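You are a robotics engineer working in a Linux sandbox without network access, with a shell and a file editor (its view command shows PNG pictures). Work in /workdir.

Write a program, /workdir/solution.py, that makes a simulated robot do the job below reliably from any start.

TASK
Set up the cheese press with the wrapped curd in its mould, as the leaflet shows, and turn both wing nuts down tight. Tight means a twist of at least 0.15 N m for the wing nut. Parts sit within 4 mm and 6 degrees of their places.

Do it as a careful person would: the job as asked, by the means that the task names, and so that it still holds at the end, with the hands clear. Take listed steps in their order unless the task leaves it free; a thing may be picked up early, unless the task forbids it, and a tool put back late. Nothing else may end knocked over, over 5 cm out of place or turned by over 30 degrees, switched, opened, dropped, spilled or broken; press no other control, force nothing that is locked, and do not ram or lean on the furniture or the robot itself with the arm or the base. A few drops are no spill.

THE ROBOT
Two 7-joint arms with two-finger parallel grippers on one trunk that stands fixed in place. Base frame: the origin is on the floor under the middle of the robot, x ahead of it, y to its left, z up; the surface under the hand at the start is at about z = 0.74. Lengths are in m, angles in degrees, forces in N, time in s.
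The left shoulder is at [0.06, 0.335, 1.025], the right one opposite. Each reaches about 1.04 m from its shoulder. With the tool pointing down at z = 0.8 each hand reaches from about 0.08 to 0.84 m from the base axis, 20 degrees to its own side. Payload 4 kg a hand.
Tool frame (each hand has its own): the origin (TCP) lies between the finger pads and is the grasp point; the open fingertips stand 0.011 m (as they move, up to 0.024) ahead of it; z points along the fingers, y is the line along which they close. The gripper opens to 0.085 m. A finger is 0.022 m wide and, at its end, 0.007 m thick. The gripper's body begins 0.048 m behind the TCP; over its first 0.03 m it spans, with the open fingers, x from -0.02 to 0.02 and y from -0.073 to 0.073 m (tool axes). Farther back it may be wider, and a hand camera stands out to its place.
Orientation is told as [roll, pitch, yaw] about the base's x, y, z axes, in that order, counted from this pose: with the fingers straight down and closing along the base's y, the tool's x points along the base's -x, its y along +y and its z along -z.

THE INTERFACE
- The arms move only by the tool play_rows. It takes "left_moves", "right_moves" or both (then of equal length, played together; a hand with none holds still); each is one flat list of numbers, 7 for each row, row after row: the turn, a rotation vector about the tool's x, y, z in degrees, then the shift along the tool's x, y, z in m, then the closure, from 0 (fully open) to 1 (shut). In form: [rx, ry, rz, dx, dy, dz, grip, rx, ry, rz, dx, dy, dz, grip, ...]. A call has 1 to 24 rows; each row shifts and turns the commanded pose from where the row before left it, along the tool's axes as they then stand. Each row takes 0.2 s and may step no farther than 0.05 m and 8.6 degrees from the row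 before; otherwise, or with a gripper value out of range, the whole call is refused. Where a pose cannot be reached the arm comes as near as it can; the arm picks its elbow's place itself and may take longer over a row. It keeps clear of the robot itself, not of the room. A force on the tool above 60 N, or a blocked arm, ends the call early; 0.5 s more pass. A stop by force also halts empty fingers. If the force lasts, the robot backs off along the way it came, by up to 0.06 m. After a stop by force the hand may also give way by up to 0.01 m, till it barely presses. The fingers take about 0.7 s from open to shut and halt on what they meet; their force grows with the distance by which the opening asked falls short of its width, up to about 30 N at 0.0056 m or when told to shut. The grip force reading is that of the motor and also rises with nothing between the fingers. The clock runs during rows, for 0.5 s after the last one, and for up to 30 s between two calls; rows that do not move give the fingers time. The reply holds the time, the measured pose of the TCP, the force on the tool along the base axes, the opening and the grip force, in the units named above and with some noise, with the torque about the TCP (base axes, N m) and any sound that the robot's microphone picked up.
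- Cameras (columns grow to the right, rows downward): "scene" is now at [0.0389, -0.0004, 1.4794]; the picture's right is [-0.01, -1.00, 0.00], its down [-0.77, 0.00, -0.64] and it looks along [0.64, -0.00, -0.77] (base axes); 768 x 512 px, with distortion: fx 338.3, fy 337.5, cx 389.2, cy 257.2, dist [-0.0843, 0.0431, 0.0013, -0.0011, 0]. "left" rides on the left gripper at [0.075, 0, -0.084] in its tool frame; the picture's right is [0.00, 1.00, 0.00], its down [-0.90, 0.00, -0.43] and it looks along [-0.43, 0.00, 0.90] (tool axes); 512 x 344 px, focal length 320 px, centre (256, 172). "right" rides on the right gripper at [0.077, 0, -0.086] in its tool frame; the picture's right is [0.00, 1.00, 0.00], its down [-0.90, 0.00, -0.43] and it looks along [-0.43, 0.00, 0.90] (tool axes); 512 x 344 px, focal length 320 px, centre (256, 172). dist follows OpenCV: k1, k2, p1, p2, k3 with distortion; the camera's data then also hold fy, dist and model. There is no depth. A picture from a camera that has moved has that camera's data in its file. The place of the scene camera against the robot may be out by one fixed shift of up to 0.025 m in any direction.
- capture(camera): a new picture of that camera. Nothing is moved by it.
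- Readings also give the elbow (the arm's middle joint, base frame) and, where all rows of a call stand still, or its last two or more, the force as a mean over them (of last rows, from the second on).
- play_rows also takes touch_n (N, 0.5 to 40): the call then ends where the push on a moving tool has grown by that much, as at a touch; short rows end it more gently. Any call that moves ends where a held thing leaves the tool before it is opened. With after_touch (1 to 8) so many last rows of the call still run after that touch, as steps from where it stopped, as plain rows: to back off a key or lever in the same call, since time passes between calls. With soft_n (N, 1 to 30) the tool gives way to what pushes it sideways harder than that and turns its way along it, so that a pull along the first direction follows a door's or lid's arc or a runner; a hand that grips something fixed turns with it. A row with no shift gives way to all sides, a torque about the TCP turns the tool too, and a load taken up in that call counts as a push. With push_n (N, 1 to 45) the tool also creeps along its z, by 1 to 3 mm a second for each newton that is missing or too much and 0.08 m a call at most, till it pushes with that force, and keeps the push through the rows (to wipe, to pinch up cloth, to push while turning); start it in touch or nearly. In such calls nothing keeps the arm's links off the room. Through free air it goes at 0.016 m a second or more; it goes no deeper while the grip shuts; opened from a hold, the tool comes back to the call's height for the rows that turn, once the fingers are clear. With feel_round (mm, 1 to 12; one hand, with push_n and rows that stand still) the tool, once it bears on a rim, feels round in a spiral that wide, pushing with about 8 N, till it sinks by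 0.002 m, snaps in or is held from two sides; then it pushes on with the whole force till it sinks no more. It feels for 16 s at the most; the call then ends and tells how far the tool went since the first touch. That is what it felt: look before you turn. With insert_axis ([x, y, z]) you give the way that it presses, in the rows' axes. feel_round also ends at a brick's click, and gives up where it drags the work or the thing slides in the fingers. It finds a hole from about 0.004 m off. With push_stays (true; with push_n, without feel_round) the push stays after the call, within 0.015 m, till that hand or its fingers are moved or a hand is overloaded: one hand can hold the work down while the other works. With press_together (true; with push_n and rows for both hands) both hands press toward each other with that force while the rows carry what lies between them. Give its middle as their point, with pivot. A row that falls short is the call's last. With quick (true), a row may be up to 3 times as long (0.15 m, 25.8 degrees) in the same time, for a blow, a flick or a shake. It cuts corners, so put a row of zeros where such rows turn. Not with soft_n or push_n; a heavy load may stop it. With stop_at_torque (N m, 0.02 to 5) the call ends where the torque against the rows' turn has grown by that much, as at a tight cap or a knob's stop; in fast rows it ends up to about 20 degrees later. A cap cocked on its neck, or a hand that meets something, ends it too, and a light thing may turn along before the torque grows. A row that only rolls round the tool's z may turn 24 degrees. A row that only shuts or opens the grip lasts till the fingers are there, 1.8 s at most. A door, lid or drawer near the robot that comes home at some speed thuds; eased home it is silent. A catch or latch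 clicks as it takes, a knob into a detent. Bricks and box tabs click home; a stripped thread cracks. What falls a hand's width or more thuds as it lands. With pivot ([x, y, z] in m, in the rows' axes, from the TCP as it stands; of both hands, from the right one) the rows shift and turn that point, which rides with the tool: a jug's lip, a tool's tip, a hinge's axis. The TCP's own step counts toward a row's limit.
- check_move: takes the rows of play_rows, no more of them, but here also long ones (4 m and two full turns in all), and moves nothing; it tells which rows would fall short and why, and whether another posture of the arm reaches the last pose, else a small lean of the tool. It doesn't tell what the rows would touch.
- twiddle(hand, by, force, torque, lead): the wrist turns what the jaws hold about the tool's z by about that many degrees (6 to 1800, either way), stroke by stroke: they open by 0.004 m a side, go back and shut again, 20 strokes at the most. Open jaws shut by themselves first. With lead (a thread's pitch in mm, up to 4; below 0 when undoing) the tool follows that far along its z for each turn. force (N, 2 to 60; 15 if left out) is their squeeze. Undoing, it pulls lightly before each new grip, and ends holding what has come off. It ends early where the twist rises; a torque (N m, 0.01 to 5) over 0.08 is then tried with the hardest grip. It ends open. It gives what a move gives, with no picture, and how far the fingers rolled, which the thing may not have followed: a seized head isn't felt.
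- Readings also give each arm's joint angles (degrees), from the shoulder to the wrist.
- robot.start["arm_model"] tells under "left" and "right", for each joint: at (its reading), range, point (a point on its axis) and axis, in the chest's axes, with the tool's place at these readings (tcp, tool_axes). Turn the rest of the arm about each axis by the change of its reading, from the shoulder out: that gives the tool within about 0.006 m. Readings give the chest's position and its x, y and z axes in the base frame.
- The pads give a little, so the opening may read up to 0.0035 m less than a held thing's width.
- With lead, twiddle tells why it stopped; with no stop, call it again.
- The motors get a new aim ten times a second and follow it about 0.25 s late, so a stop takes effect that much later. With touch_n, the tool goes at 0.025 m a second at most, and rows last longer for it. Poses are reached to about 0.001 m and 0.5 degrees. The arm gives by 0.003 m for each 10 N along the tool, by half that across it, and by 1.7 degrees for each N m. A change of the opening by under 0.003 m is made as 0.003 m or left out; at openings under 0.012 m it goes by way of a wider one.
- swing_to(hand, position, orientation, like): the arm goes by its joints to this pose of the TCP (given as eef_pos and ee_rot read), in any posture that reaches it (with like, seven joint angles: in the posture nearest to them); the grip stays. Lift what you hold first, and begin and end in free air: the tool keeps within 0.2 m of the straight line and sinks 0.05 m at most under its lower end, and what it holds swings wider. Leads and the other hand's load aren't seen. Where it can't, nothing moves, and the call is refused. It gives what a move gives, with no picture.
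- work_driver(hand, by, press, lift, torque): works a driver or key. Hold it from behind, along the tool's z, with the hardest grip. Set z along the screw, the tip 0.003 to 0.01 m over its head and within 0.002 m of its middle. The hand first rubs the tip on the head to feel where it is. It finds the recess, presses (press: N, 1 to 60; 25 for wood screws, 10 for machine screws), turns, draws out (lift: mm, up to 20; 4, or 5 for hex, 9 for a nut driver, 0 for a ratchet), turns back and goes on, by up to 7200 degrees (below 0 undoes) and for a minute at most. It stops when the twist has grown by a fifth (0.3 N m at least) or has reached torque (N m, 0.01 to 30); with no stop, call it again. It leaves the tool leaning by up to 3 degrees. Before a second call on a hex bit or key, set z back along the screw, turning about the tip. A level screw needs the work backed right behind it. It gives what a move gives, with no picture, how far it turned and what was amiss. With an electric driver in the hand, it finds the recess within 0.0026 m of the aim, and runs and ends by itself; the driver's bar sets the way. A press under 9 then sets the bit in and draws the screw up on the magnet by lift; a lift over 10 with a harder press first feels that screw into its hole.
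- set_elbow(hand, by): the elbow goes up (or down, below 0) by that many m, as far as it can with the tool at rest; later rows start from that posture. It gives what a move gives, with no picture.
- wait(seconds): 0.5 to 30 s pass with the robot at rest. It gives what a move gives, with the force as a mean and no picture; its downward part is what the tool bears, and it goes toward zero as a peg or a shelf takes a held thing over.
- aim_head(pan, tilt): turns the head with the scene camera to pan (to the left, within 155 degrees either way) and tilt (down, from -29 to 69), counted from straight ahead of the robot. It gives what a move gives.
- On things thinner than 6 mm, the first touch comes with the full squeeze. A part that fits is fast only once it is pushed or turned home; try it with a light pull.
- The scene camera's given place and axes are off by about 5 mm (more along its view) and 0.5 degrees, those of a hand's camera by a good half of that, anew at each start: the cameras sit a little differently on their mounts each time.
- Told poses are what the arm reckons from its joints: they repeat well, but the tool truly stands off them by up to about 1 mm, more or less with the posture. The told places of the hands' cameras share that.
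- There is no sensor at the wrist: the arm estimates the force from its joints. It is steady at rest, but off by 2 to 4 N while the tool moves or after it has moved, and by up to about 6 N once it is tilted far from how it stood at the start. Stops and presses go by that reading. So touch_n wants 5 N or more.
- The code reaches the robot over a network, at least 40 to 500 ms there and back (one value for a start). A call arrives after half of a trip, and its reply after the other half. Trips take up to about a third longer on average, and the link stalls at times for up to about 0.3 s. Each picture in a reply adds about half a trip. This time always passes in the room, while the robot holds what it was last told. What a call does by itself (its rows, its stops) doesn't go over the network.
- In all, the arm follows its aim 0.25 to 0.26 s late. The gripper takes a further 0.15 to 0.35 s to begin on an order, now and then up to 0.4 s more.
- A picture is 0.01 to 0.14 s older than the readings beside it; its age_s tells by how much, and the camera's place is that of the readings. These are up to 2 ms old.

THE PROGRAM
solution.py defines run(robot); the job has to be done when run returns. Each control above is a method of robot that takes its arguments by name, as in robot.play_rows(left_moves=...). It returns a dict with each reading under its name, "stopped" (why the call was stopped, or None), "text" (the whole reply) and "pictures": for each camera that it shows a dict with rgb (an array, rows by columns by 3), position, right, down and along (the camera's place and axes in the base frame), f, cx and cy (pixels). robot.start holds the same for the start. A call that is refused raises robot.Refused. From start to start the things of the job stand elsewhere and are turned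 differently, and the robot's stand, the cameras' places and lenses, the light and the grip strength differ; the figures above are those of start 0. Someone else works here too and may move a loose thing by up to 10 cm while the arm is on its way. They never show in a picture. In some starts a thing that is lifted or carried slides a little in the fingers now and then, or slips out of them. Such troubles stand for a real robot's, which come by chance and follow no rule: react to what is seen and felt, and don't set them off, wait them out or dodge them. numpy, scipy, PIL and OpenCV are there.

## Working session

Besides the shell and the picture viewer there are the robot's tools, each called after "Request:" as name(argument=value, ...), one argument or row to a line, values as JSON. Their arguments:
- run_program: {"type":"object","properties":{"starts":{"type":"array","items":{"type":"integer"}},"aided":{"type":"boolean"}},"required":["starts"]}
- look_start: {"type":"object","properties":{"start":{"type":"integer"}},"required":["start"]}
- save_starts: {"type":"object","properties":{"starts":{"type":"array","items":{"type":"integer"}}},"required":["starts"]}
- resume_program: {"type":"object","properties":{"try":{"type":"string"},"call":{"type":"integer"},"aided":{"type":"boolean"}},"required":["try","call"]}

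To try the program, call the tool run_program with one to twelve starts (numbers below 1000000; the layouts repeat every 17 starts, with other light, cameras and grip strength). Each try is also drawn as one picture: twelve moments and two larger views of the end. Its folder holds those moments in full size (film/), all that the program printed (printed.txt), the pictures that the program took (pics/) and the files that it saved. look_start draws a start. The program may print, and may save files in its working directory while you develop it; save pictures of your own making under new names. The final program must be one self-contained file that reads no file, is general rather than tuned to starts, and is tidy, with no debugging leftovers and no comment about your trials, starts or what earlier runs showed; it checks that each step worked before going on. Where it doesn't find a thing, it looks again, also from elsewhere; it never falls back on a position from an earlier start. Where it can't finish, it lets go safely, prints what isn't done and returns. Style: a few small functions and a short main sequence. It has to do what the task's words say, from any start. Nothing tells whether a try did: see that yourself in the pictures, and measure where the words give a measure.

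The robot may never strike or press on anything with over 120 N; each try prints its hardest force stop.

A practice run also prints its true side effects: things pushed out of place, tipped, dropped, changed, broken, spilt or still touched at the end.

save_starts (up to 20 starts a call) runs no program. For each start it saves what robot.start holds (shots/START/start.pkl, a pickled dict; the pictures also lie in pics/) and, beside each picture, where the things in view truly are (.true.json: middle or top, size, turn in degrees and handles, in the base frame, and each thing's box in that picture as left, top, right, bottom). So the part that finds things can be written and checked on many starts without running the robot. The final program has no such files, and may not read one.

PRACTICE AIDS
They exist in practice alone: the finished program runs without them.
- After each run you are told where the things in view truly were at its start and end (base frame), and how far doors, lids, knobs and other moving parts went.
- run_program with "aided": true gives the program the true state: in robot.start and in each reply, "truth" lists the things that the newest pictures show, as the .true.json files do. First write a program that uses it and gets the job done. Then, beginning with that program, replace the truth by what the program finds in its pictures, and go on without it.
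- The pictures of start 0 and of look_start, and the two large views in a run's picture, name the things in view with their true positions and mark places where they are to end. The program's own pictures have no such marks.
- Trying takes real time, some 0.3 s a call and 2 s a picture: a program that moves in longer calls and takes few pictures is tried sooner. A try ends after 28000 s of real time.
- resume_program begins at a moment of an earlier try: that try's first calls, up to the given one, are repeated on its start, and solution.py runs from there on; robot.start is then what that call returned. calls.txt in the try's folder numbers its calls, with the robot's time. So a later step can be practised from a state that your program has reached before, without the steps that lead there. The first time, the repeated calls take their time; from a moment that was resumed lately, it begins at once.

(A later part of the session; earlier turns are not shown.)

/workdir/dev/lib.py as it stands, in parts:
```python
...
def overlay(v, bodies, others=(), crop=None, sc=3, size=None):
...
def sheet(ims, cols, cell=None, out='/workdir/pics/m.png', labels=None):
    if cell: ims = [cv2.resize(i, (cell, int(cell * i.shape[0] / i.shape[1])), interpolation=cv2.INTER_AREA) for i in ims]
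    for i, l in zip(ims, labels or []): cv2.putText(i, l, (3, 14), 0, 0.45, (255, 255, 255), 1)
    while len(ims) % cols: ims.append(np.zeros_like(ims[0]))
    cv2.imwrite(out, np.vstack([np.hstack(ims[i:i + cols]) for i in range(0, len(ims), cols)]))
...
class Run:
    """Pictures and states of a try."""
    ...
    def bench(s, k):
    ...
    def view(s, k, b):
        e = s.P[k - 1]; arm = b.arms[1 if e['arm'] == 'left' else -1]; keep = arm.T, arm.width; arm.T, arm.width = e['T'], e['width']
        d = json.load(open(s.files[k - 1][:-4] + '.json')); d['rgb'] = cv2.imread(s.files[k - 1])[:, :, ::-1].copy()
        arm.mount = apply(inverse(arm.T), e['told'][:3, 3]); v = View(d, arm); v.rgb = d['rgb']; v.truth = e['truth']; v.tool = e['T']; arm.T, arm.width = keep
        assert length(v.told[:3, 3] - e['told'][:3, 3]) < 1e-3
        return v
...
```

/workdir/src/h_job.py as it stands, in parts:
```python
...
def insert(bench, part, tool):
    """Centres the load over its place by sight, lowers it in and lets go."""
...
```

Request:
run_program(
  starts=[51,52,53,54,55,56,57,58,59,60,61,62],
  aided=true,
)

```text
start 51: the program ran to its end; ended at 2179 s after 1686 calls; force stops 0; side effects: press bar was dropped, not set down; press curd was dropped, not set down; picture: runs/025_start51/film.png
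truly, at the start (base frame, m): cheese press base middle [0.632, -0.018, 0.831], turned -87.0 degrees; drip dish middle [0.63, 0.207, 0.758], turned -87.0 degrees; cheese mould middle [0.662, -0.192, 0.782], turned -87.0 degrees; wrapped curd middle [0.495, -0.312, 0.769], turned -176.0 degrees; wooden follower middle [0.468, 0.231, 0.769], turned -164.0 degrees; push block middle [0.473, 0.105, 0.766], turned -175.0 degrees; pressing bar middle [0.518, -0.025, 0.768], turned -87.0 degrees; wing nut middle [0.494, -0.175, 0.758], turned 42.0 degrees; wing nut middle [0.637, -0.291, 0.758], turned -81.0 degrees; cheese press parts board middle [0.603, -0.02, 0.749], turned -87.0 degrees; teal t-shirt middle [0.608, -0.589, 0.775], its own corners (two of the hem, then the upper outer ends) [[0.633, -0.649, 0.741], [0.586, -0.599, 0.741], [0.619, -0.483, 0.741], [0.648, -0.565, 0.741]], the middle of its top edge [0.63, -0.573, 0.817], 17% lying open
truly, at the end (base frame, m): cheese press base middle [0.314, 0.025, 0.822], turned 85.0 degrees; drip dish middle [0.313, 0.025, 0.775], turned 161.0 degrees; cheese mould middle [0.313, 0.025, 0.803], turned -139.0 degrees; wooden follower middle [0.313, 0.025, 0.836], turned -145.0 degrees; push block middle [0.314, 0.025, 0.847], turned 178.0 degrees; pressing bar middle [0.314, 0.024, 0.873], turned -95.0 degrees; wing nut middle [0.321, 0.103, 0.901], turned -155.0 degrees; wing nut middle [0.307, -0.053, 0.901], turned -125.0 degrees; teal t-shirt middle [0.608, -0.589, 0.775], its own corners (two of the hem, then the upper outer ends) [[0.633, -0.649, 0.741], [0.586, -0.599, 0.741], [0.619, -0.483, 0.741], [0.648, -0.565, 0.741]], the middle of its top edge [0.63, -0.573, 0.817], 17% lying open
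[96] Mishap: dropped base
[171] Mishap: the base is no longer where it was
[525] Mishap: the curd is not in its place
[740] Mishap: dropped follower
[937] Mishap: dropped block
[1155] Mishap: dropped bar
[1287] Mishap: dropped bar
[1686] Not done: a nut is not tight; a nut is not tight

start 52: the program ran to its end; ended at 3183 s after 2611 calls; force stops 0; side effects: none; picture: runs/025_start52/film.png
truly, at the start (base frame, m): cheese press base middle [0.645, 0.103, 0.831], turned -89.0 degrees; drip dish middle [0.707, 0.36, 0.758], turned 73.0 degrees; cheese mould middle [0.661, -0.08, 0.782], turned 62.0 degrees; wrapped curd middle [0.719, -0.182, 0.769], turned -88.0 degrees; wooden follower middle [0.517, 0.371, 0.769], turned 6.0 degrees; push block middle [0.495, 0.275, 0.766], turned -171.0 degrees; pressing bar middle [0.53, 0.101, 0.768], turned -89.0 degrees; wing nut middle [0.433, -0.168, 0.749], turned 176.0 degrees; wing nut middle [0.53, -0.18, 0.758], turned 48.0 degrees; cheese press parts board middle [0.615, 0.102, 0.749], turned -89.0 degrees
truly, at the end (base frame, m): 
[96] Mishap: dropped base
[264] Mishap: the dish has slipped
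[472] Mishap: dropped mould
[753] Mishap: dropped follower
[937] Mishap: stopped in row 4 (left hand): the held thing left the tool; the commanded pose is now the measured one
[1131] Mishap: stopped in row 5 (left hand): the held thing left the tool; the commanded pose is now the measured one
[1257] Mishap: dropped bar
[1472] Mishap: the bar is not in its place
[1692] Mishap: the bar is not in its place
[1932] Mishap: the bar is not in its place
[2178] Mishap: the bar is not in its place
[2390] Mishap: the bar is not in its place
[2607] Mishap: the bar is not in its place
[2607] GAVE UP a step failed again and again
[2611] Not done: the bar is not in its place; the nut is not in its place; the nut is not in its place; a nut is not tight; a nut is not tight

start 53: the program ran to its end; ended at 1426 s after 1123 calls; force stops 0; side effects: press follower is still touched; press follower does not stay where it was left; picture: runs/025_start53/film.png
truly, at the start (base frame, m): cheese press base middle [0.7, -0.001, 0.831], turned 96.0 degrees; drip dish middle [0.691, 0.235, 0.758], turned -35.0 degrees; cheese mould middle [0.712, -0.192, 0.782], turned 142.0 degrees; wrapped curd middle [0.654, -0.277, 0.769], turned -110.0 degrees; wooden follower middle [0.545, 0.323, 0.766], turned 73.0 degrees; push block middle [0.536, 0.155, 0.766], turned -16.0 degrees; pressing bar middle [0.525, 0.001, 0.768], turned -93.0 degrees; wing nut middle [0.423, -0.046, 0.749], turned 107.0 degrees; wing nut middle [0.496, -0.279, 0.758], turned 92.0 degrees; cheese press parts board middle [0.61, -0.003, 0.749], turned -93.0 degrees
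truly, at the end (base frame, m): cheese press base middle [0.357, 0.149, 0.822], turned 86.0 degrees; drip dish middle [0.358, 0.15, 0.775], turned -144.0 degrees; cheese mould middle [0.358, 0.15, 0.803], turned -99.0 degrees; wrapped curd middle [0.359, 0.151, 0.796], turned -107.0 degrees; wooden follower middle [0.436, 0.275, 0.77], turned 56.0 degrees; push block middle [0.536, 0.155, 0.766], turned -16.0 degrees; pressing bar middle [0.524, 0.002, 0.768], turned -94.0 degrees; wing nut middle [0.423, -0.046, 0.749], turned 107.0 degrees; wing nut middle [0.496, -0.276, 0.758], turned 92.0 degrees; teal t-shirt middle [0.608, -0.539, 0.775], its own corners (two of the hem, then the upper outer ends) [[0.633, -0.599, 0.741], [0.586, -0.549, 0.741], [0.619, -0.433, 0.741], [0.648, -0.515, 0.741]], the middle of its top edge [0.63, -0.523, 0.817], 17% lying open; cheese press parts board middle [0.61, -0.003, 0.749], turned -93.0 degrees
[257] Mishap: dropped mould
[486] Mishap: the curd is not in its place
[704] Mishap: dropped follower
[842] Mishap: the fingers met something on the way to the follower
[982] Mishap: the fingers missed the follower
[1123] Mishap: the way is blocked
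[1123] Mishap: the way is blocked
[1123] Mishap: the way is blocked
[1123] Mishap: the way is blocked
[1123] Mishap: the way is blocked
[1123] GAVE UP a step failed again and again
d))
    ~~~~~~~~^^^^^^^^^^^^^^^^^^^^^^^^^^^^^^^^^^^^^^^^^^^^^^^^^^^^^^^^^^^^^^^^^^^^^^^^^^^^^^
  File "solution.py", line 1370, in g
    t = time.process_time(); r = f(*a, **k); after(r, time.process_time() - t, *a, **k); return r
                                 ~^^^^^^^^^
  File "solution.py", line 1105, in put_down
    bench.travel(moved(tool, 0.02 * Z))
    ~~~~~~~~~~~~^^^^^^^^^^^^^^^^^^^^^^^
  File "solution.py", line 1451, in travel
    _travel(b, T)
    ~~~~~~~^^^^^^
  File "solution.py", line 843, in travel
    raise Trouble('the way is blocked')
<run_path>.Trouble: the way is blocked

start 54: the program ran to its end; ended at 3748 s after 2338 calls; force stops 0; side effects: none; picture: runs/025_start54/film.png
truly, at the start (base frame, m): cheese press base middle [0.63, 0.004, 0.831], turned -90.0 degrees; drip dish middle [0.702, 0.243, 0.758], turned 104.0 degrees; cheese mould middle [0.698, -0.174, 0.782], turned -170.0 degrees; wrapped curd middle [0.671, -0.301, 0.769], turned 43.0 degrees; wooden follower middle [0.504, 0.324, 0.766], turned 69.0 degrees; push block middle [0.492, 0.158, 0.766], turned -14.0 degrees; pressing bar middle [0.515, 0.003, 0.768], turned -90.0 degrees; wing nut middle [0.452, -0.103, 0.751], turned 74.0 degrees; wing nut middle [0.562, -0.27, 0.758], turned -80.0 degrees; cheese press parts board middle [0.6, 0.004, 0.749], turned -90.0 degrees
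truly, at the end (base frame, m): cheese press base middle [0.322, 0.024, 0.822], turned 90.0 degrees; drip dish middle [0.322, 0.023, 0.775], turned -45.0 degrees; cheese mould middle [0.321, 0.023, 0.803], turned -1.0 degrees; wooden follower middle [0.32, 0.023, 0.836], turned -53.0 degrees; push block middle [0.319, 0.023, 0.847], turned -32.0 degrees; pressing bar middle [0.323, 0.024, 0.873], turned -90.0 degrees; wing nut middle [0.458, -0.128, 0.754], turned 164.0 degrees; wing nut middle [0.322, -0.054, 0.901], turned -14.0 degrees; teal t-shirt middle [0.608, -0.539, 0.775], its own corners (two of the hem, then the upper outer ends) [[0.633, -0.599, 0.741], [0.586, -0.549, 0.741], [0.619, -0.433, 0.741], [0.648, -0.515, 0.741]], the middle of its top edge [0.63, -0.523, 0.817], 17% lying open
[94] Mishap: dropped base
[334] Mishap: dropped mould
[599] Mishap: the follower was not found
[736] Mishap: dropped follower
[935] Mishap: dropped block
[1131] Mishap: dropped bar
[1259] Mishap: dropped bar
[1420] Mishap: dropped nut
[1644] Mishap: dropped nut
[1736] Mishap: the nut was not found
[1843] Mishap: the nut was not found
[1932] Mishap: the nut was not found
[2039] Mishap: the nut was not found
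[2128] Mishap: the nut was not found
[2215] Mishap: the nut was not found
[2336] Mishap: the nut was not found
[2336] GAVE UP a step failed again and again
[2338] Not done: the nut is not in its place; a nut is not tight; a nut is not tight

start 55: the program ran to its end; ended at 1158 s after 599 calls; force stops 0; side effects: none; picture: runs/025_start55/film.png
truly, at the start (base frame, m): cheese press base middle [0.687, -0.097, 0.831], turned -88.0 degrees; drip dish middle [0.661, 0.198, 0.758], turned 54.0 degrees; cheese mould middle [0.724, -0.285, 0.782], turned -165.0 degrees; wrapped curd middle [0.544, -0.393, 0.769], turned -2.0 degrees; wooden follower middle [0.534, 0.144, 0.769], turned 169.0 degrees; push block middle [0.533, 0.057, 0.766], turned 63.0 degrees; pressing bar middle [0.572, -0.1, 0.768], turned -88.0 degrees; wing nut middle [0.478, -0.162, 0.749], turned 175.0 degrees; wing nut middle [0.755, -0.377, 0.758], turned -70.0 degrees; cheese press parts board middle [0.657, -0.097, 0.749], turned -88.0 degrees
truly, at the end (base frame, m): cheese press base middle [0.459, -0.005, 0.841], turned -73.0 degrees; drip dish middle [0.661, 0.198, 0.758], turned 54.0 degrees; cheese mould middle [0.724, -0.285, 0.782], turned -165.0 degrees; wrapped curd middle [0.544, -0.393, 0.769], turned -2.0 degrees; wooden follower middle [0.534, 0.144, 0.769], turned 169.0 degrees; push block middle [0.497, 0.08, 0.763], turned 103.0 degrees; pressing bar middle [0.572, -0.1, 0.768], turned -88.0 degrees; wing nut middle [0.478, -0.162, 0.749], turned 175.0 degrees; wing nut middle [0.754, -0.374, 0.758], turned -70.0 degrees; teal t-shirt middle [0.658, -0.639, 0.775], its own corners (two of the hem, then the upper outer ends) [[0.683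, -0.699, 0.741], [0.636, -0.649, 0.741], [0.669, -0.533, 0.741], [0.698, -0.615, 0.741]], the middle of its top edge [0.68, -0.623, 0.817], 17% lying open; cheese press parts board middle [0.657, -0.097, 0.749], turned -88.0 degrees
[94] Mishap: dropped base
[172] Mishap: the base was not found
[241] Mishap: the base was not found
[314] Mishap: the base was not found
[387] Mishap: the base was not found
[454] Mishap: the base was not found
[526] Mishap: the base was not found
[596] Mishap: the base was not found
[596] GAVE UP a step failed again and again
[599] Not done: the dish is not in its place; the mould is not in its place; the curd is not in its place; the follower is not in its place; the block is no

start 56: the program ran to its end; ended at 1067 s after 583 calls; force stops 0; side effects: none; picture: runs/025_start56/film.png
truly, at the start (base frame, m): cheese press base middle [0.634, -0.074, 0.831], turned -91.0 degrees; drip dish middle [0.703, 0.195, 0.758], turned -22.0 degrees; cheese mould middle [0.693, -0.286, 0.782], turned 161.0 degrees; wrapped curd middle [0.596, -0.271, 0.769], turned -106.0 degrees; wooden follower middle [0.527, 0.173, 0.769], turned -71.0 degrees; push block middle [0.485, 0.076, 0.766], turned 25.0 degrees; pressing bar middle [0.519, -0.073, 0.768], turned -91.0 degrees; wing nut middle [0.486, -0.234, 0.758], turned 39.0 degrees; wing nut middle [0.463, -0.324, 0.749], turned 116.0 degrees; cheese press parts board middle [0.604, -0.074, 0.749], turned -91.0 degrees; teal t-shirt middle [0.609, -0.639, 0.775], its own corners (two of the hem, then the upper outer ends) [[0.633, -0.699, 0.741], [0.586, -0.648, 0.741], [0.62, -0.533, 0.741], [0.648, -0.614, 0.741]], the middle of its top edge [0.63, -0.623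, 0.817], 17% lying open
truly, at the end (base frame, m): cheese press base middle [0.551, -0.045, 0.853], turned -108.0 degrees; drip dish middle [0.703, 0.195, 0.758], turned -22.0 degrees; cheese mould middle [0.693, -0.286, 0.782], turned 161.0 degrees; wrapped curd middle [0.596, -0.271, 0.769], turned -106.0 degrees; wooden follower middle [0.527, 0.173, 0.769], turned -71.0 degrees; push block middle [0.486, 0.083, 0.766], turned 21.0 degrees; pressing bar middle [0.507, -0.068, 0.768], turned -98.0 degrees; wing nut middle [0.484, -0.235, 0.758], turned 39.0 degrees; wing nut middle [0.463, -0.324, 0.749], turned 116.0 degrees; teal t-shirt middle [0.609, -0.639, 0.775], its own corners (two of the hem, then the upper outer ends) [[0.633, -0.699, 0.741], [0.586, -0.648, 0.741], [0.62, -0.533, 0.741], [0.648, -0.614, 0.741]], the middle of its top edge [0.63, -0.623, 0.817], 17% lying open; cheese press parts board middle [0.604, -0.074, 0.749], turned -91.0 degrees
[92] Mishap: dropped base
[163] Mishap: the base was not found
[232] Mishap: the base was not found
[300] Mishap: the base was not found
[372] Mishap: the base was not found
[441] Mishap: the base was not found
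[510] Mishap: the base was not found
[581] Mishap: the base was not found
[581] GAVE UP a step failed again and again
[583] Not done: the dish is not in its place; the mould is not in its place; the curd is not in its place; the follower is not in its place; the block is no

start 57: the program ran to its end; ended at 1950 s after 1623 calls; force stops 0; side effects: none; picture: runs/025_start57/film.png
truly, at the start (base frame, m): cheese press base middle [0.628, 0.028, 0.831], turned -90.0 degrees; drip dish middle [0.664, 0.292, 0.758], turned -72.0 degrees; cheese mould middle [0.727, -0.188, 0.782], turned -166.0 degrees; wrapped curd middle [0.631, -0.251, 0.769], turned -4.0 degrees; wooden follower middle [0.486, 0.312, 0.769], turned 163.0 degrees; push block middle [0.477, 0.211, 0.766], turned 139.0 degrees; pressing bar middle [0.513, 0.027, 0.768], turned -90.0 degrees; wing nut middle [0.56, -0.131, 0.758], turned 22.0 degrees; wing nut middle [0.553, -0.266, 0.758], turned -121.0 degrees; cheese press parts board middle [0.598, 0.027, 0.749], turned -90.0 degrees; teal t-shirt middle [0.608, -0.539, 0.775], its own corners (two of the hem, then the upper outer ends) [[0.633, -0.599, 0.741], [0.586, -0.549, 0.741], [0.619, -0.433, 0.741], [0.648, -0.515, 0.741]], the middle of its top edge [0.63, -0.523, 0.817], 17% lying open
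truly, at the end (base frame, m): cheese press base middle [0.327, 0.025, 0.822], turned 97.0 degrees; drip dish middle [0.328, 0.026, 0.775], turned -2.0 degrees; cheese mould middle [0.329, 0.027, 0.803], turned -174.0 degrees; wooden follower middle [0.329, 0.027, 0.836], turned -175.0 degrees; push block middle [0.329, 0.027, 0.847], turned -41.0 degrees; pressing bar middle [0.327, 0.026, 0.873], turned 97.0 degrees; wing nut middle [0.337, -0.052, 0.901], turned -55.0 degrees; wing nut middle [0.317, 0.102, 0.901], turned -142.0 degrees; teal t-shirt middle [0.608, -0.539, 0.775], its own corners (two of the hem, then the upper outer ends) [[0.633, -0.599, 0.741], [0.586, -0.549, 0.741], [0.619, -0.433, 0.741], [0.648, -0.515, 0.741]], the middle of its top edge [0.63, -0.523, 0.817], 17% lying open
[335] Mishap: the curd is not in its place
[609] Mishap: dropped block
[738] Mishap: stopped in row 18 (left hand): the arm was blocked (upper arm on something outside); the commanded pose is now the measured one
[942] Mishap: stopped in row 5 (left hand): the held thing left the tool; the commanded pose is now the measured one
[1047] Mishap: stopped in row 3 (right hand): the held thing left the tool; the commanded pose is now the measured one
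[1235] Mishap: dropped nut
[1460] Mishap: dropped nut
[1623] Not done: the follower is not in its place; a nut is not tight; a nut is not tight

start 58: the program ran to its end; ended at 3379 s after 2783 calls; force stops 0; side effects: none; picture: runs/025_start58/film.png
truly, at the start (base frame, m): cheese press base middle [0.656, -0.021, 0.83], turned 172.0 degrees; drip dish middle [0.65, 0.233, 0.758], turned -94.0 degrees; cheese mould middle [0.662, 0.1, 0.782], turned 98.0 degrees; wrapped curd middle [0.653, -0.294, 0.769], turned -27.0 degrees; wooden follower middle [0.542, 0.276, 0.769], turned -94.0 degrees; push block middle [0.472, 0.275, 0.763], turned 104.0 degrees; pressing bar middle [0.509, 0.017, 0.768], turned -94.0 degrees; wing nut middle [0.47, -0.116, 0.758], turned -81.0 degrees; wing nut middle [0.495, -0.289, 0.758], turned -120.0 degrees; cheese press parts board middle [0.594, 0.011, 0.749], turned -94.0 degrees
truly, at the end (base frame, m): cheese press base middle [0.313, 0.031, 0.822], turned -98.0 degrees; drip dish middle [0.314, 0.031, 0.775], turned 137.0 degrees; cheese mould middle [0.314, 0.032, 0.803], turned 90.0 degrees; wooden follower middle [0.314, 0.032, 0.836], turned -24.0 degrees; push block middle [0.314, 0.032, 0.847], turned -67.0 degrees; pressing bar middle [0.408, 0.035, 0.749], turned -102.0 degrees; wing nut middle [0.47, -0.116, 0.758], turned -82.0 degrees; wing nut middle [0.494, -0.289, 0.758], turned -120.0 degrees; teal t-shirt middle [0.609, -0.539, 0.775], its own corners (two of the hem, then the upper outer ends) [[0.633, -0.599, 0.741], [0.586, -0.548, 0.741], [0.62, -0.433, 0.741], [0.648, -0.514, 0.741]], the middle of its top edge [0.63, -0.523, 0.817], 17% lying open
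[95] Mishap: dropped base
[439] Mishap: the curd is not in its place
[659] Mishap: dropped follower
[884] Mishap: dropped block
[1010] Mishap: stopped in row 9 (left hand): the arm was blocked (upper arm on something outside); the commanded pose is now the measured one
[1236] Mishap: dropped bar
[1455] Mishap: the bar is not in its place
[1673] Mishap: the bar is not in its place
[1916] Mishap: the bar is not in its place
[2151] Mishap: the bar is not in its place
[2360] Mishap: the bar is not in its place
[2570] Mishap: the bar is not in its place
[2780] Mishap: the bar is not in its place
[2780] GAVE UP a step failed again and again
[2783] Not done: the bar is not in its place; the nut is not in its place; the nut is not in its place; a nut is not tight; a nut is not tight

start 59: the program ran to its end; ended at 723 s after 640 calls; force stops 0; side effects: none; picture: runs/025_start59/film.png
truly, at the start (base frame, m): cheese press base middle [0.652, 0.063, 0.831], turned 83.0 degrees; drip dish middle [0.636, 0.278, 0.758], turned -168.0 degrees; cheese mould middle [0.735, -0.164, 0.782], turned -72.0 degrees; wrapped curd middle [0.492, -0.243, 0.769], turned -179.0 degrees; wooden follower middle [0.48, 0.313, 0.769], turned -155.0 degrees; push block middle [0.506, 0.221, 0.766], turned -26.0 degrees; pressing bar middle [0.512, 0.007, 0.768], turned -86.0 degrees; wing nut middle [0.463, -0.086, 0.75], turned -58.0 degrees; wing nut middle [0.731, -0.267, 0.758], turned -145.0 degrees; cheese press parts board middle [0.597, 0.014, 0.749], turned -86.0 degrees
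truly, at the end (base frame, m): cheese press base middle [0.329, 0.074, 0.822], turned -83.0 degrees; drip dish middle [0.33, 0.075, 0.775], turned 154.0 degrees; cheese mould middle [0.733, 0.228, 0.77], turned 4.0 degrees; wrapped curd middle [0.492, -0.243, 0.769], turned -179.0 degrees; wooden follower middle [0.48, 0.313, 0.769], turned -155.0 degrees; push block middle [0.506, 0.221, 0.766], turned -26.0 degrees; pressing bar middle [0.516, 0.008, 0.768], turned -87.0 degrees; wing nut middle [0.463, -0.086, 0.75], turned -58.0 degrees; wing nut middle [0.731, -0.267, 0.758], turned -145.0 degrees; teal t-shirt middle [0.608, -0.539, 0.775], its own corners (two of the hem, then the upper outer ends) [[0.633, -0.599, 0.741], [0.586, -0.549, 0.741], [0.619, -0.433, 0.741], [0.648, -0.515, 0.741]], the middle of its top edge [0.63, -0.523, 0.817], 17% lying open
[157] Mishap: dropped dish
[377] Mishap: dropped mould
[488] Mishap: stopped in row 2 (left hand): the held thing left the tool; the commanded pose is now the measured one
[517] Mishap: a pose is out of reach
[541] Mishap: a pose is out of reach
[565] Mishap: a pose is out of reach
[590] Mishap: a pose is out of reach
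[614] Mishap: a pose is out of reach
[638] Mishap: a pose is out of reach
[638] GAVE UP a step failed again and again
[640] Not done: the mould is not in its place; the curd is not in its place; the follower is not in its place; the block is not in its place; the bar is not

start 60: the program ran to its end; ended at 2187 s after 1409 calls; force stops 0; side effects: none; picture: runs/025_start60/film.png
truly, at the start (base frame, m): cheese press base middle [0.635, -0.04, 0.831], turned -90.0 degrees; drip dish middle [0.65, 0.245, 0.758], turned 127.0 degrees; cheese mould middle [0.653, -0.202, 0.782], turned -176.0 degrees; wrapped curd middle [0.677, -0.344, 0.769], turned -25.0 degrees; wooden follower middle [0.529, 0.12, 0.769], turned 169.0 degrees; push block middle [0.466, 0.257, 0.764], turned -6.0 degrees; pressing bar middle [0.52, -0.04, 0.768], turned -90.0 degrees; wing nut middle [0.456, -0.072, 0.749], turned 174.0 degrees; wing nut middle [0.583, -0.248, 0.758], turned 169.0 degrees; teal t-shirt middle [0.608, -0.589, 0.775], its own corners (two of the hem, then the upper outer ends) [[0.633, -0.649, 0.741], [0.586, -0.599, 0.741], [0.619, -0.483, 0.741], [0.648, -0.565, 0.741]], the middle of its top edge [0.63, -0.573, 0.817], 17% lying open; cheese press parts board middle [0.605, -0.04, 0.749], turned -90.0 degrees
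truly, at the end (base frame, m): cheese press base middle [0.328, 0.042, 0.822], turned -91.0 degrees; drip dish middle [0.329, 0.042, 0.775], turned 167.0 degrees; cheese mould middle [0.329, 0.041, 0.803], turned 167.0 degrees; wooden follower middle [0.329, 0.04, 0.836], turned 50.0 degrees; push block middle [0.329, 0.039, 0.847], turned -31.0 degrees; pressing bar middle [0.329, 0.043, 0.873], turned -91.0 degrees; wing nut middle [0.326, -0.036, 0.901], turned -16.0 degrees; wing nut middle [0.33, 0.12, 0.901], turned 14.0 degrees; teal t-shirt middle [0.608, -0.589, 0.775], its own corners (two of the hem, then the upper outer ends) [[0.633, -0.649, 0.741], [0.586, -0.599, 0.741], [0.619, -0.483, 0.741], [0.648, -0.565, 0.741]], the middle of its top edge [0.63, -0.573, 0.817], 17% lying open
[96] Mishap: dropped base
[270] Mishap: dropped dish
[856] Mishap: dropped nut
[987] Mishap: stopped in row 10 (right hand): the held thing left the tool; the commanded pose is now the measured one
[1148] Mishap: stopped in row 1 (right hand): the held thing left the tool; the commanded pose is now the measured one
[1409] Not done: a nut is not tight; a nut is not tight

start 61: the program ran to its end; ended at 2736 s after 1901 calls; force stops 0; side effects: press bar was dropped, not set down; press curd was dropped, not set down; picture: runs/025_start61/film.png
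truly, at the start (base frame, m): cheese press base middle [0.633, 0.022, 0.831], turned 88.0 degrees; drip dish middle [0.674, 0.232, 0.758], turned 14.0 degrees; cheese mould middle [0.747, -0.18, 0.78], turned 160.0 degrees; wrapped curd middle [0.586, -0.201, 0.769], turned -134.0 degrees; wooden follower middle [0.518, 0.274, 0.769], turned -118.0 degrees; push block middle [0.509, 0.152, 0.766], turned 5.0 degrees; pressing bar middle [0.521, 0.006, 0.768], turned -91.0 degrees; wing nut middle [0.453, -0.074, 0.749], turned 35.0 degrees; wing nut middle [0.481, -0.281, 0.758], turned 122.0 degrees; cheese press parts board middle [0.606, 0.006, 0.749], turned -91.0 degrees; teal t-shirt middle [0.608, -0.539, 0.775], its own corners (two of the hem, then the upper outer ends) [[0.633, -0.599, 0.741], [0.586, -0.549, 0.741], [0.619, -0.433, 0.741], [0.648, -0.515, 0.741]], the middle of its top edge [0.63, -0.523, 0.817], 17% lying open
truly, at the end (base frame, m): cheese press base middle [0.328, 0.088, 0.822], turned -88.0 degrees; drip dish middle [0.328, 0.089, 0.775], turned -104.0 degrees; cheese mould middle [0.328, 0.089, 0.803], turned 86.0 degrees; wooden follower middle [0.328, 0.089, 0.836], turned 52.0 degrees; push block middle [0.328, 0.09, 0.847], turned -159.0 degrees; pressing bar middle [0.497, 0.084, 0.764], turned -172.0 degrees; wing nut middle [0.45, -0.083, 0.749], turned 60.0 degrees; wing nut middle [0.482, -0.283, 0.758], turned 122.0 degrees; teal t-shirt middle [0.608, -0.539, 0.775], its own corners (two of the hem, then the upper outer ends) [[0.633, -0.599, 0.741], [0.586, -0.549, 0.741], [0.619, -0.433, 0.741], [0.648, -0.515, 0.741]], the middle of its top edge [0.63, -0.523, 0.817], 17% lying open
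[259] Mishap: dropped mould
[521] Mishap: the curd is not in its place
[738] Mishap: dropped follower
[942] Mishap: dropped block
[1198] Mishap: dropped bar
[1308] Mishap: dropped bar
[1418] Mishap: the bar was not found
[1524] Mishap: the bar was not found
[1613] Mishap: the bar was not found
[1699] Mishap: the bar was not found
[1787] Mishap: the bar was not found
[1897] Mishap: the bar was not found
[1897] GAVE UP a step failed again and again
[1901] Not done: the bar is not in its place; the nut is not in its place; the nut is not in its place; a nut is not tight; a nut is not tight

start 62: the program ran to its end; ended at 2199 s after 1679 calls; force stops 0; side effects: press bar on the floor; press bar was dropped, not set down; picture: runs/025_start62/film.png
truly, at the start (base frame, m): cheese press base middle [0.685, -0.04, 0.831], turned -90.0 degrees; drip dish middle [0.731, 0.231, 0.758], turned -46.0 degrees; cheese mould middle [0.798, -0.22, 0.78], turned 43.0 degrees; wrapped curd middle [0.533, -0.308, 0.769], turned -166.0 degrees; wooden follower middle [0.557, 0.246, 0.769], turned 9.0 degrees; push block middle [0.54, 0.13, 0.766], turned -111.0 degrees; pressing bar middle [0.57, -0.04, 0.768], turned -90.0 degrees; wing nut middle [0.532, -0.206, 0.758], turned 170.0 degrees; wing nut middle [0.641, -0.193, 0.758], turned -113.0 degrees; cheese press parts board middle [0.655, -0.04, 0.749], turned -90.0 degrees; teal t-shirt middle [0.658, -0.589, 0.775], its own corners (two of the hem, then the upper outer ends) [[0.683, -0.649, 0.741], [0.636, -0.599, 0.741], [0.669, -0.483, 0.741], [0.698, -0.565, 0.741]], the middle of its top edge [0.68, -0.573, 0.817], 17% lying open
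truly, at the end (base frame, m): 
[267] Mishap: dropped mould
[557] Mishap: dropped follower
[755] Mishap: dropped block
[977] Mishap: dropped bar
[1104] Mishap: dropped bar
[1216] Mishap: the bar was not found
[1303] Mishap: the bar was not found
[1389] Mishap: the bar was not found
[1477] Mishap: the bar was not found
[1566] Mishap: the bar was not found
[1677] Mishap: the bar was not found
[1677] GAVE UP a step failed again and again
[1679] Not done: the bar is not in its place; the nut is not in its place; the nut is not in its place; a nut is not tight; a nut is not tight
```

```bash
cd /workdir && grep -h -E "DROP" runs/025_*/log.txt | cut -c1-120 | awk '{k[$5]++} END{for(i in k) print i,k[i]}'; grep -E "DROP|PRINT|SHOVE|search.* bar |plan bar|lower" runs/025_start58/log.txt | sed -n '/DROP bar/,$p' | cut -c1-200 | head -40
```

```text
dish 2
nut 5
block 6
curd 5
base 7
mould 6
follower 7
bar 10
[1235 1482s p222] DROP bar [0.3953 0.0082 0.9426] 0 5 0.0384
[1236 1484s p222] PRINT Mishap: dropped bar
[1298 1538s p234] search 0.84 n12 9s bar [0.407  0.0354 0.7395] tilt 0.0 yaw 78.3 ERR [-1.   0.4 -0.5] foot -0.5 true tilt 0 yaw -102.0
[1314 1567s p238]   press 0.73 rel [-1.8  0.9 76. ] follower [0.3146 0.0324 0.8167] tilt 0.5 yaw -39.6 ERR [0.5 0.3 0.8] foot 0.5 true tilt 0 yaw -24.0
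[1327 1586s p241] search 0.82 n14 1s bar [0.4079 0.0346 0.7414] tilt 0.0 yaw 78.4 ERR [-0.1 -0.4  1.4] foot 1.4 true tilt 0 yaw -102.0
[1327 1586s p241] plan bar 0s right
[1327 1586s p241] plan bar 0s right
[1327 1586s p241] SHOVE [0.4391 0.0282 0.7896] [0.4097 0.0343 0.7976]
[1332 1593s p241] lower ends 0.4 above; z 0.7900 F [-0.1 -1.2  0.3] q [ 31.  48. -21.  89.  21.  48. -72.]
[1347 1614s p244] search 0.80 n14 0s bar [0.4081 0.0346 0.7412] tilt 0.0 yaw 78.4 ERR [ 0.1 -0.4  1.2] foot 1.2 true tilt 0 yaw -102.0
[1347 1614s p244] plan bar 0s right
[1347 1614s p244] plan bar 0s right
[1347 1614s p244] SHOVE [0.4393 0.0282 0.7894] [0.4099 0.0342 0.7974]
[1352 1620s p244] lower ends 0.3 above; z 0.7897 F [ 0.1 -1.7 -0.6] q [ 30.  48. -23.  89.  23.  48. -73.]
[1369 1643s p247] search 0.84 n14 1s bar [0.4082 0.0349 0.7411] tilt 0.0 yaw 78.4 ERR [ 0.2 -0.1  1.1] foot 1.1 true tilt 0 yaw -102.0
[1369 1643s p247] plan bar 0s right
[1369 1643s p247] plan bar 0s right
[1369 1643s p247] SHOVE [0.4394 0.0285 0.7893] [0.41   0.0345 0.7973]
[1374 1650s p247] lower ends -0.3 above; z 0.7890 F [ 1.5 -0.3  0. ] q [ 29.  48. -24.  89.  24.  48. -74.]
[1389 1670s p250] search 0.86 n14 0s bar [0.4081 0.0348 0.7412] tilt 0.0 yaw 78.4 ERR [ 0.1 -0.2  1.2] foot 1.2 true tilt 0 yaw -102.0
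[1389 1670s p250] plan bar 0s right
[1389 1670s p250] plan bar 0s right
[1389 1670s p250] SHOVE [0.4392 0.0284 0.7894] [0.4099 0.0345 0.7974]
[1394 1678s p250] lower ends 0.4 above; z 0.7898 F [-0.6 -0.1 -0.6] q [ 28.  49. -26.  88.  26.  49. -75.]
[1409 1697s p253] search 0.83 n14 0s bar [0.4083 0.0347 0.7419] tilt 0.0 yaw 78.4 ERR [ 0.3 -0.3  1.9] foot 1.9 true tilt 0 yaw -102.0
[1409 1697s p253] plan bar 0s right
[1409 1697s p253] plan bar 0s right
[1409 1697s p253] SHOVE [0.4395 0.0283 0.7901] [0.4101 0.0344 0.7981]
[1414 1705s p253] lower ends -0.1 above; z 0.7900 F [ 0.7 -0.6  0.2] q [ 27.  49. -27.  89.  28.  49. -77.]
[1430 1726s p256] search 0.82 n14 0s bar [0.408  0.0345 0.7413] tilt 0.0 yaw 78.4 ERR [ 0.  -0.5  1.3] foot 1.3 true tilt 0 yaw -102.0
[1430 1726s p256] plan bar 0s right
[1430 1726s p256] plan bar 0s right
[1430 1726s p256] SHOVE [0.4392 0.0281 0.7895] [0.4098 0.0342 0.7975]
[1435 1733s p256] lower ends 0.2 above; z 0.7897 F [ 0.8 -1.3 -0.1] q [ 26.  50. -29.  89.  29.  50. -77.]
[1455 1758s p260]   press 0.71 rel [-1.7  1.  76.1] follower [0.3147 0.0325 0.8167] tilt 0.5 yaw -39.6 ERR [0.6 0.4 0.9] foot 0.5 true tilt 0 yaw -24.0
[1455 1758s p260] PRINT Mishap: the bar is not in its place
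[1513 1810s p272] search 0.84 n12 1s bar [0.4069 0.0353 0.7394] tilt 0.0 yaw 78.3 ERR [-1.1  0.3 -0.6] foot -0.6 true tilt 0 yaw -102.0
[1531 1832s p276]   press 0.70 rel [-1.5  1.  75.8] follower [0.315  0.0327 0.8167] tilt 0.5 yaw -39.9 ERR [0.8 0.6 0.8] foot 0.5 true tilt 0 yaw -24.0
[1543 1846s p279] search 0.80 n14 0s bar [0.4086 0.0349 0.7418] tilt 0.0 yaw 78.3 ERR [ 0.6 -0.1  1.8] foot 1.8 true tilt 0 yaw -102.0
[1543 1846s p279] plan bar 0s left
```

```bash
cd /workdir && grep -E "DROP|PRINT|SHOVE|search.* bar |plan bar|lower|play_rows" runs/025_start52/log.txt | sed -n '/DROP bar/,$p' | cut -c1-200 | head -30; ls runs/025_start52/film | head -20
```

```text
[1256 1484s p238] DROP bar [0.3404 0.0155 0.9435] 5 9 0.038
[1257 1486s p238] PRINT Mishap: dropped bar
[1316 1538s p250] search 0.85 n12 22s bar [0.428  0.048  0.7565] tilt 89.2 yaw 99.5 ERR [-1.1 -0.5  0.6] foot 0.5 true tilt 90 yaw -80.0
[1333 1580s p254]   press 0.70 rel [-0.4 -0.5 76.2] follower [0.3362 0.0339 0.8168] tilt 0.6 yaw 29.7 ERR [-0.  -0.1  1. ] foot 0.6 true tilt 0 yaw -88.0
[1346 1599s p257] search 0.86 n14 0s bar [0.4288 0.0481 0.7574] tilt 90.0 yaw 99.6 ERR [-0.3 -0.4  1.4] foot 1.4 true tilt 90 yaw -80.0
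[1346 1599s p257] plan bar 0s right
[1346 1599s p257] plan bar 0s right
[1346 1599s p257] SHOVE [0.4623 0.0538 0.7897] [0.4328 0.0487 0.7977]
[1351 1610s p257] lower ends -0.2 above; z 0.7895 F [0.8 1.4 1.1] q [ 31.  51. -23.  81.  23.  52. -51.]
[1366 1630s p260] search 0.89 n14 3s bar [0.4254 0.0473 0.7408] tilt 0.0 yaw 104.2
[1366 1630s p260] plan bar 1s right
[1366 1630s p260] plan bar 0s right
[1366 1630s p260] SHOVE [0.4563 0.0551 0.789 ] [0.4272 0.0477 0.797 ]
[1371 1642s p260] lower ends -0.1 above; z 0.7889 F [2.5 1.5 1.8] q [ 30.  52. -26.  82.  25.  52. -48.]
[1387 1662s p263] search 0.84 n14 0s bar [0.4256 0.0474 0.7413] tilt 0.0 yaw 104.2
[1387 1662s p263] plan bar 0s right
[1387 1662s p263] plan bar 0s right
[1387 1662s p263] SHOVE [0.4564 0.0552 0.7895] [0.4274 0.0479 0.7975]
[1392 1670s p263] lower ends 0.2 above; z 0.7897 F [ 1.3 -0.1  0.1] q [ 29.  52. -28.  82.  28.  52. -50.]
[1407 1691s p266] search 0.83 n14 0s bar [0.4257 0.0474 0.7415] tilt 0.0 yaw 104.2
[1407 1691s p266] plan bar 1s right
[1407 1691s p266] plan bar 1s right
[1407 1691s p266] SHOVE [0.4565 0.0553 0.7897] [0.4274 0.0479 0.7977]
[1412 1699s p266] lower ends 0.4 above; z 0.7901 F [0.8 0.8 0.6] q [ 28.  52. -30.  82.  29.  53. -51.]
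[1427 1719s p269] search 0.82 n14 0s bar [0.4257 0.0475 0.7416] tilt 0.0 yaw 104.2
[1427 1719s p269] plan bar 1s right
[1427 1719s p269] plan bar 1s right
[1427 1719s p269] SHOVE [0.4565 0.0553 0.7899] [0.4274 0.0479 0.7979]
[1432 1727s p269] lower ends 0.4 above; z 0.7903 F [0.5 0.9 0.6] q [ 28.  52. -30.  81.  29.  54. -52.]
[1447 1747s p272] search 0.86 n14 0s bar [0.4256 0.0475 0.7413] tilt 0.0 yaw 104.2
00_0s.png
01_45s.png
02_156s.png
03_279s.png
04_431s.png
05_821s.png
06_1013s.png
07_1391s.png
08_1735s.png
09_2137s.png
10_2918s.png
11_3183s.png
```

```bash
cd /workdir && grep -h END runs/025_*/log.txt runs/024_*/log.txt | cut -c1-100; ls -l --time-style=full-iso runs/025_*/log.txt runs/025_start51/calls.txt | awk '{print $7,$9}'; for s in 53 54 55 56 59 61; do echo == $s; ls runs/025_start$s/film | tail -1; done
```

```text
[1686 2179s p304] END elbow 0.378 real 3577 cpu 445
[2611 3183s p474] END elbow 0.4679 real 4294 cpu 383
[1123 1426s p203] END elbow 0.4741 real 2388 cpu 277
[2338 3748s p450] END elbow 0.479 real 5219 cpu 996
[599 1157s p122] END elbow 0.3401 real 2644 cpu 712
[583 1067s p122] END elbow 0.3341 real 2751 cpu 848
[1623 1950s p299] END elbow 0.5681 real 3067 cpu 274
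[2783 3379s p496] END elbow 0.5761 real 4544 cpu 461
[640 723s p117] END elbow 0.4872 real 1450 cpu 148
[1409 2187s p252] END elbow 0.43 real 3451 cpu 339
[1901 2736s p355] END elbow 0.5649 real 4340 cpu 925
[1679 2199s p319] END elbow 0.3942 real 3853 cpu 811
[1755 2530s p333] END elbow 0.369 real 3683 cpu 519
[1563 2299s p270] END elbow 0.47 real 4017 cpu 271
[1094 1739s p180] END elbow 0.4501 real 3286 cpu 182
[1098 1872s p181] END elbow 0.437 real 3324 cpu 189
[1179 1918s p198] END elbow 0.4601 real 3651 cpu 215
[1382 2074s p235] END elbow 0.4561 real 3739 cpu 247
[1106 1541s p182] END elbow 0.3691 real 2993 cpu 202
[1236 1663s p206] END elbow 0.414 real 3128 cpu 199
[1125 1570s p189] END elbow 0.502 real 3139 cpu 198
[1184 1663s p200] END elbow 0.4108 real 3225 cpu 195
[1153 1663s p188] END elbow 0.3741 real 3125 cpu 192
[1168 1740s p205] END elbow 0.4281 real 3534 cpu 233
00:00:00.000000000 runs/025_start51/calls.txt
07:26:20.811961946 runs/025_start51/log.txt
07:38:17.381003116 runs/025_start52/log.txt
07:05:56.487477462 runs/025_start53/log.txt
07:54:15.859521263 runs/025_start54/log.txt
07:11:22.047354510 runs/025_start55/log.txt
07:12:00.104962451 runs/025_start56/log.txt
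07:17:16.612000254 runs/025_start57/log.txt
07:42:30.241977566 runs/025_start58/log.txt
06:51:28.572742011 runs/025_start59/log.txt
07:23:42.202363110 runs/025_start60/log.txt
07:39:38.587987650 runs/025_start61/log.txt
07:30:58.816892221 runs/025_start62/log.txt
== 53
11_1426s.png
== 54
11_3748s.png
== 55
11_1158s.png
== 56
11_1067s.png
== 59
11_723s.png
== 61
11_2736s.png
```

```bash
cd /workdir && export OMP_NUM_THREADS=1 OPENBLAS_NUM_THREADS=1 && cat > dev/pp.py <<'EOF'
"""pp.py run:k[:idx] ... raw pictures (with the part's modelled edges if idx is given)"""
import sys; sys.path.insert(0,'/workdir/dev')
from lib import *
ims=[];lab=[]
for a in sys.argv[1:]:
    n,k,*i=a.split(':'); r=Run(n); k=int(k); k=k if k>0 else len(r.P)+1+k; b=r.bench(k); v=r.view(k,b)
    ims.append(overlay(v,[b.parts[int(j)] for j in i],b.scene,sc=1)); lab.append(f'{n[-2:]} p{k}')
sheet(ims,3,labels=lab)
EOF
for s in 53 54 55 56 59 61; do echo == $s; grep -E "PRINT|DROP" runs/025_start$s/log.txt | cut -c1-90 | tail -n 11 | head -6; done
```

```text
== 53
[486 607s p87] PRINT Mishap: the curd is not in its place
[703 873s p127] DROP follower [0.4605 0.2467 0.8996] 2 7 0.0225
[704 875s p127] PRINT Mishap: dropped follower
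[842 1075s p154] PRINT Mishap: the fingers met something on the way to the follower
[982 1254s p178] PRINT Mishap: the fingers missed the follower
[1123 1426s p203] PRINT Mishap: the way is blocked
== 54
[1643 2411s p302] DROP nut [ 0.5058 -0.1287  0.8061] 5 10 0.0445
[1644 2412s p302] PRINT Mishap: dropped nut
[1736 2557s p321] PRINT Mishap: the nut was not found
[1843 2758s p344] PRINT Mishap: the nut was not found
[1932 2930s p363] PRINT Mishap: the nut was not found
[2039 3131s p386] PRINT Mishap: the nut was not found
== 55
[93 152s p17] DROP base [ 0.4213 -0.055   0.9564] 6 11 0.0139
[94 153s p17] PRINT Mishap: dropped base
[172 273s p32] PRINT Mishap: the base was not found
[241 414s p47] PRINT Mishap: the base was not found
[314 559s p62] PRINT Mishap: the base was not found
[387 698s p77] PRINT Mishap: the base was not found
== 56
[91 136s p17] DROP base [ 0.4484 -0.0875  0.9462] 3 8 0.0144
[92 137s p17] PRINT Mishap: dropped base
[163 238s p32] PRINT Mishap: the base was not found
[232 371s p47] PRINT Mishap: the base was not found
[300 504s p62] PRINT Mishap: the base was not found
[372 637s p77] PRINT Mishap: the base was not found
== 59
[376 452s p66] DROP mould [0.331  0.0779 0.8583] 12 17 0.0648
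[377 453s p66] PRINT Mishap: dropped mould
[488 595s p87] PRINT Mishap: stopped in row 2 (left hand): the held thing left the tool; t
[517 620s p92] PRINT Mishap: a pose is out of reach
[541 640s p97] PRINT Mishap: a pose is out of reach
[565 660s p102] PRINT Mishap: a pose is out of reach
== 61
[1198 1563s p208] PRINT Mishap: dropped bar
[1307 1706s p229] DROP bar [0.3278 0.1062 0.9576] 1 6 0.0384
[1308 1707s p229] PRINT Mishap: dropped bar
[1418 1866s p252] PRINT Mishap: the bar was not found
[1524 2050s p275] PRINT Mishap: the bar was not found
[1613 2207s p294] PRINT Mishap: the bar was not found
```

```bash
cd /workdir && export OMP_NUM_THREADS=1 OPENBLAS_NUM_THREADS=1 && python dev/pp.py 025_start55:30:0 025_start56:30:0 025_start58:240:6 025_start61:250:6 025_start54:320:7:8 025_start59:86:2 025_start53:153:4 025_start53:177:4 025_start53:202:4
```

```text
(no output)
```

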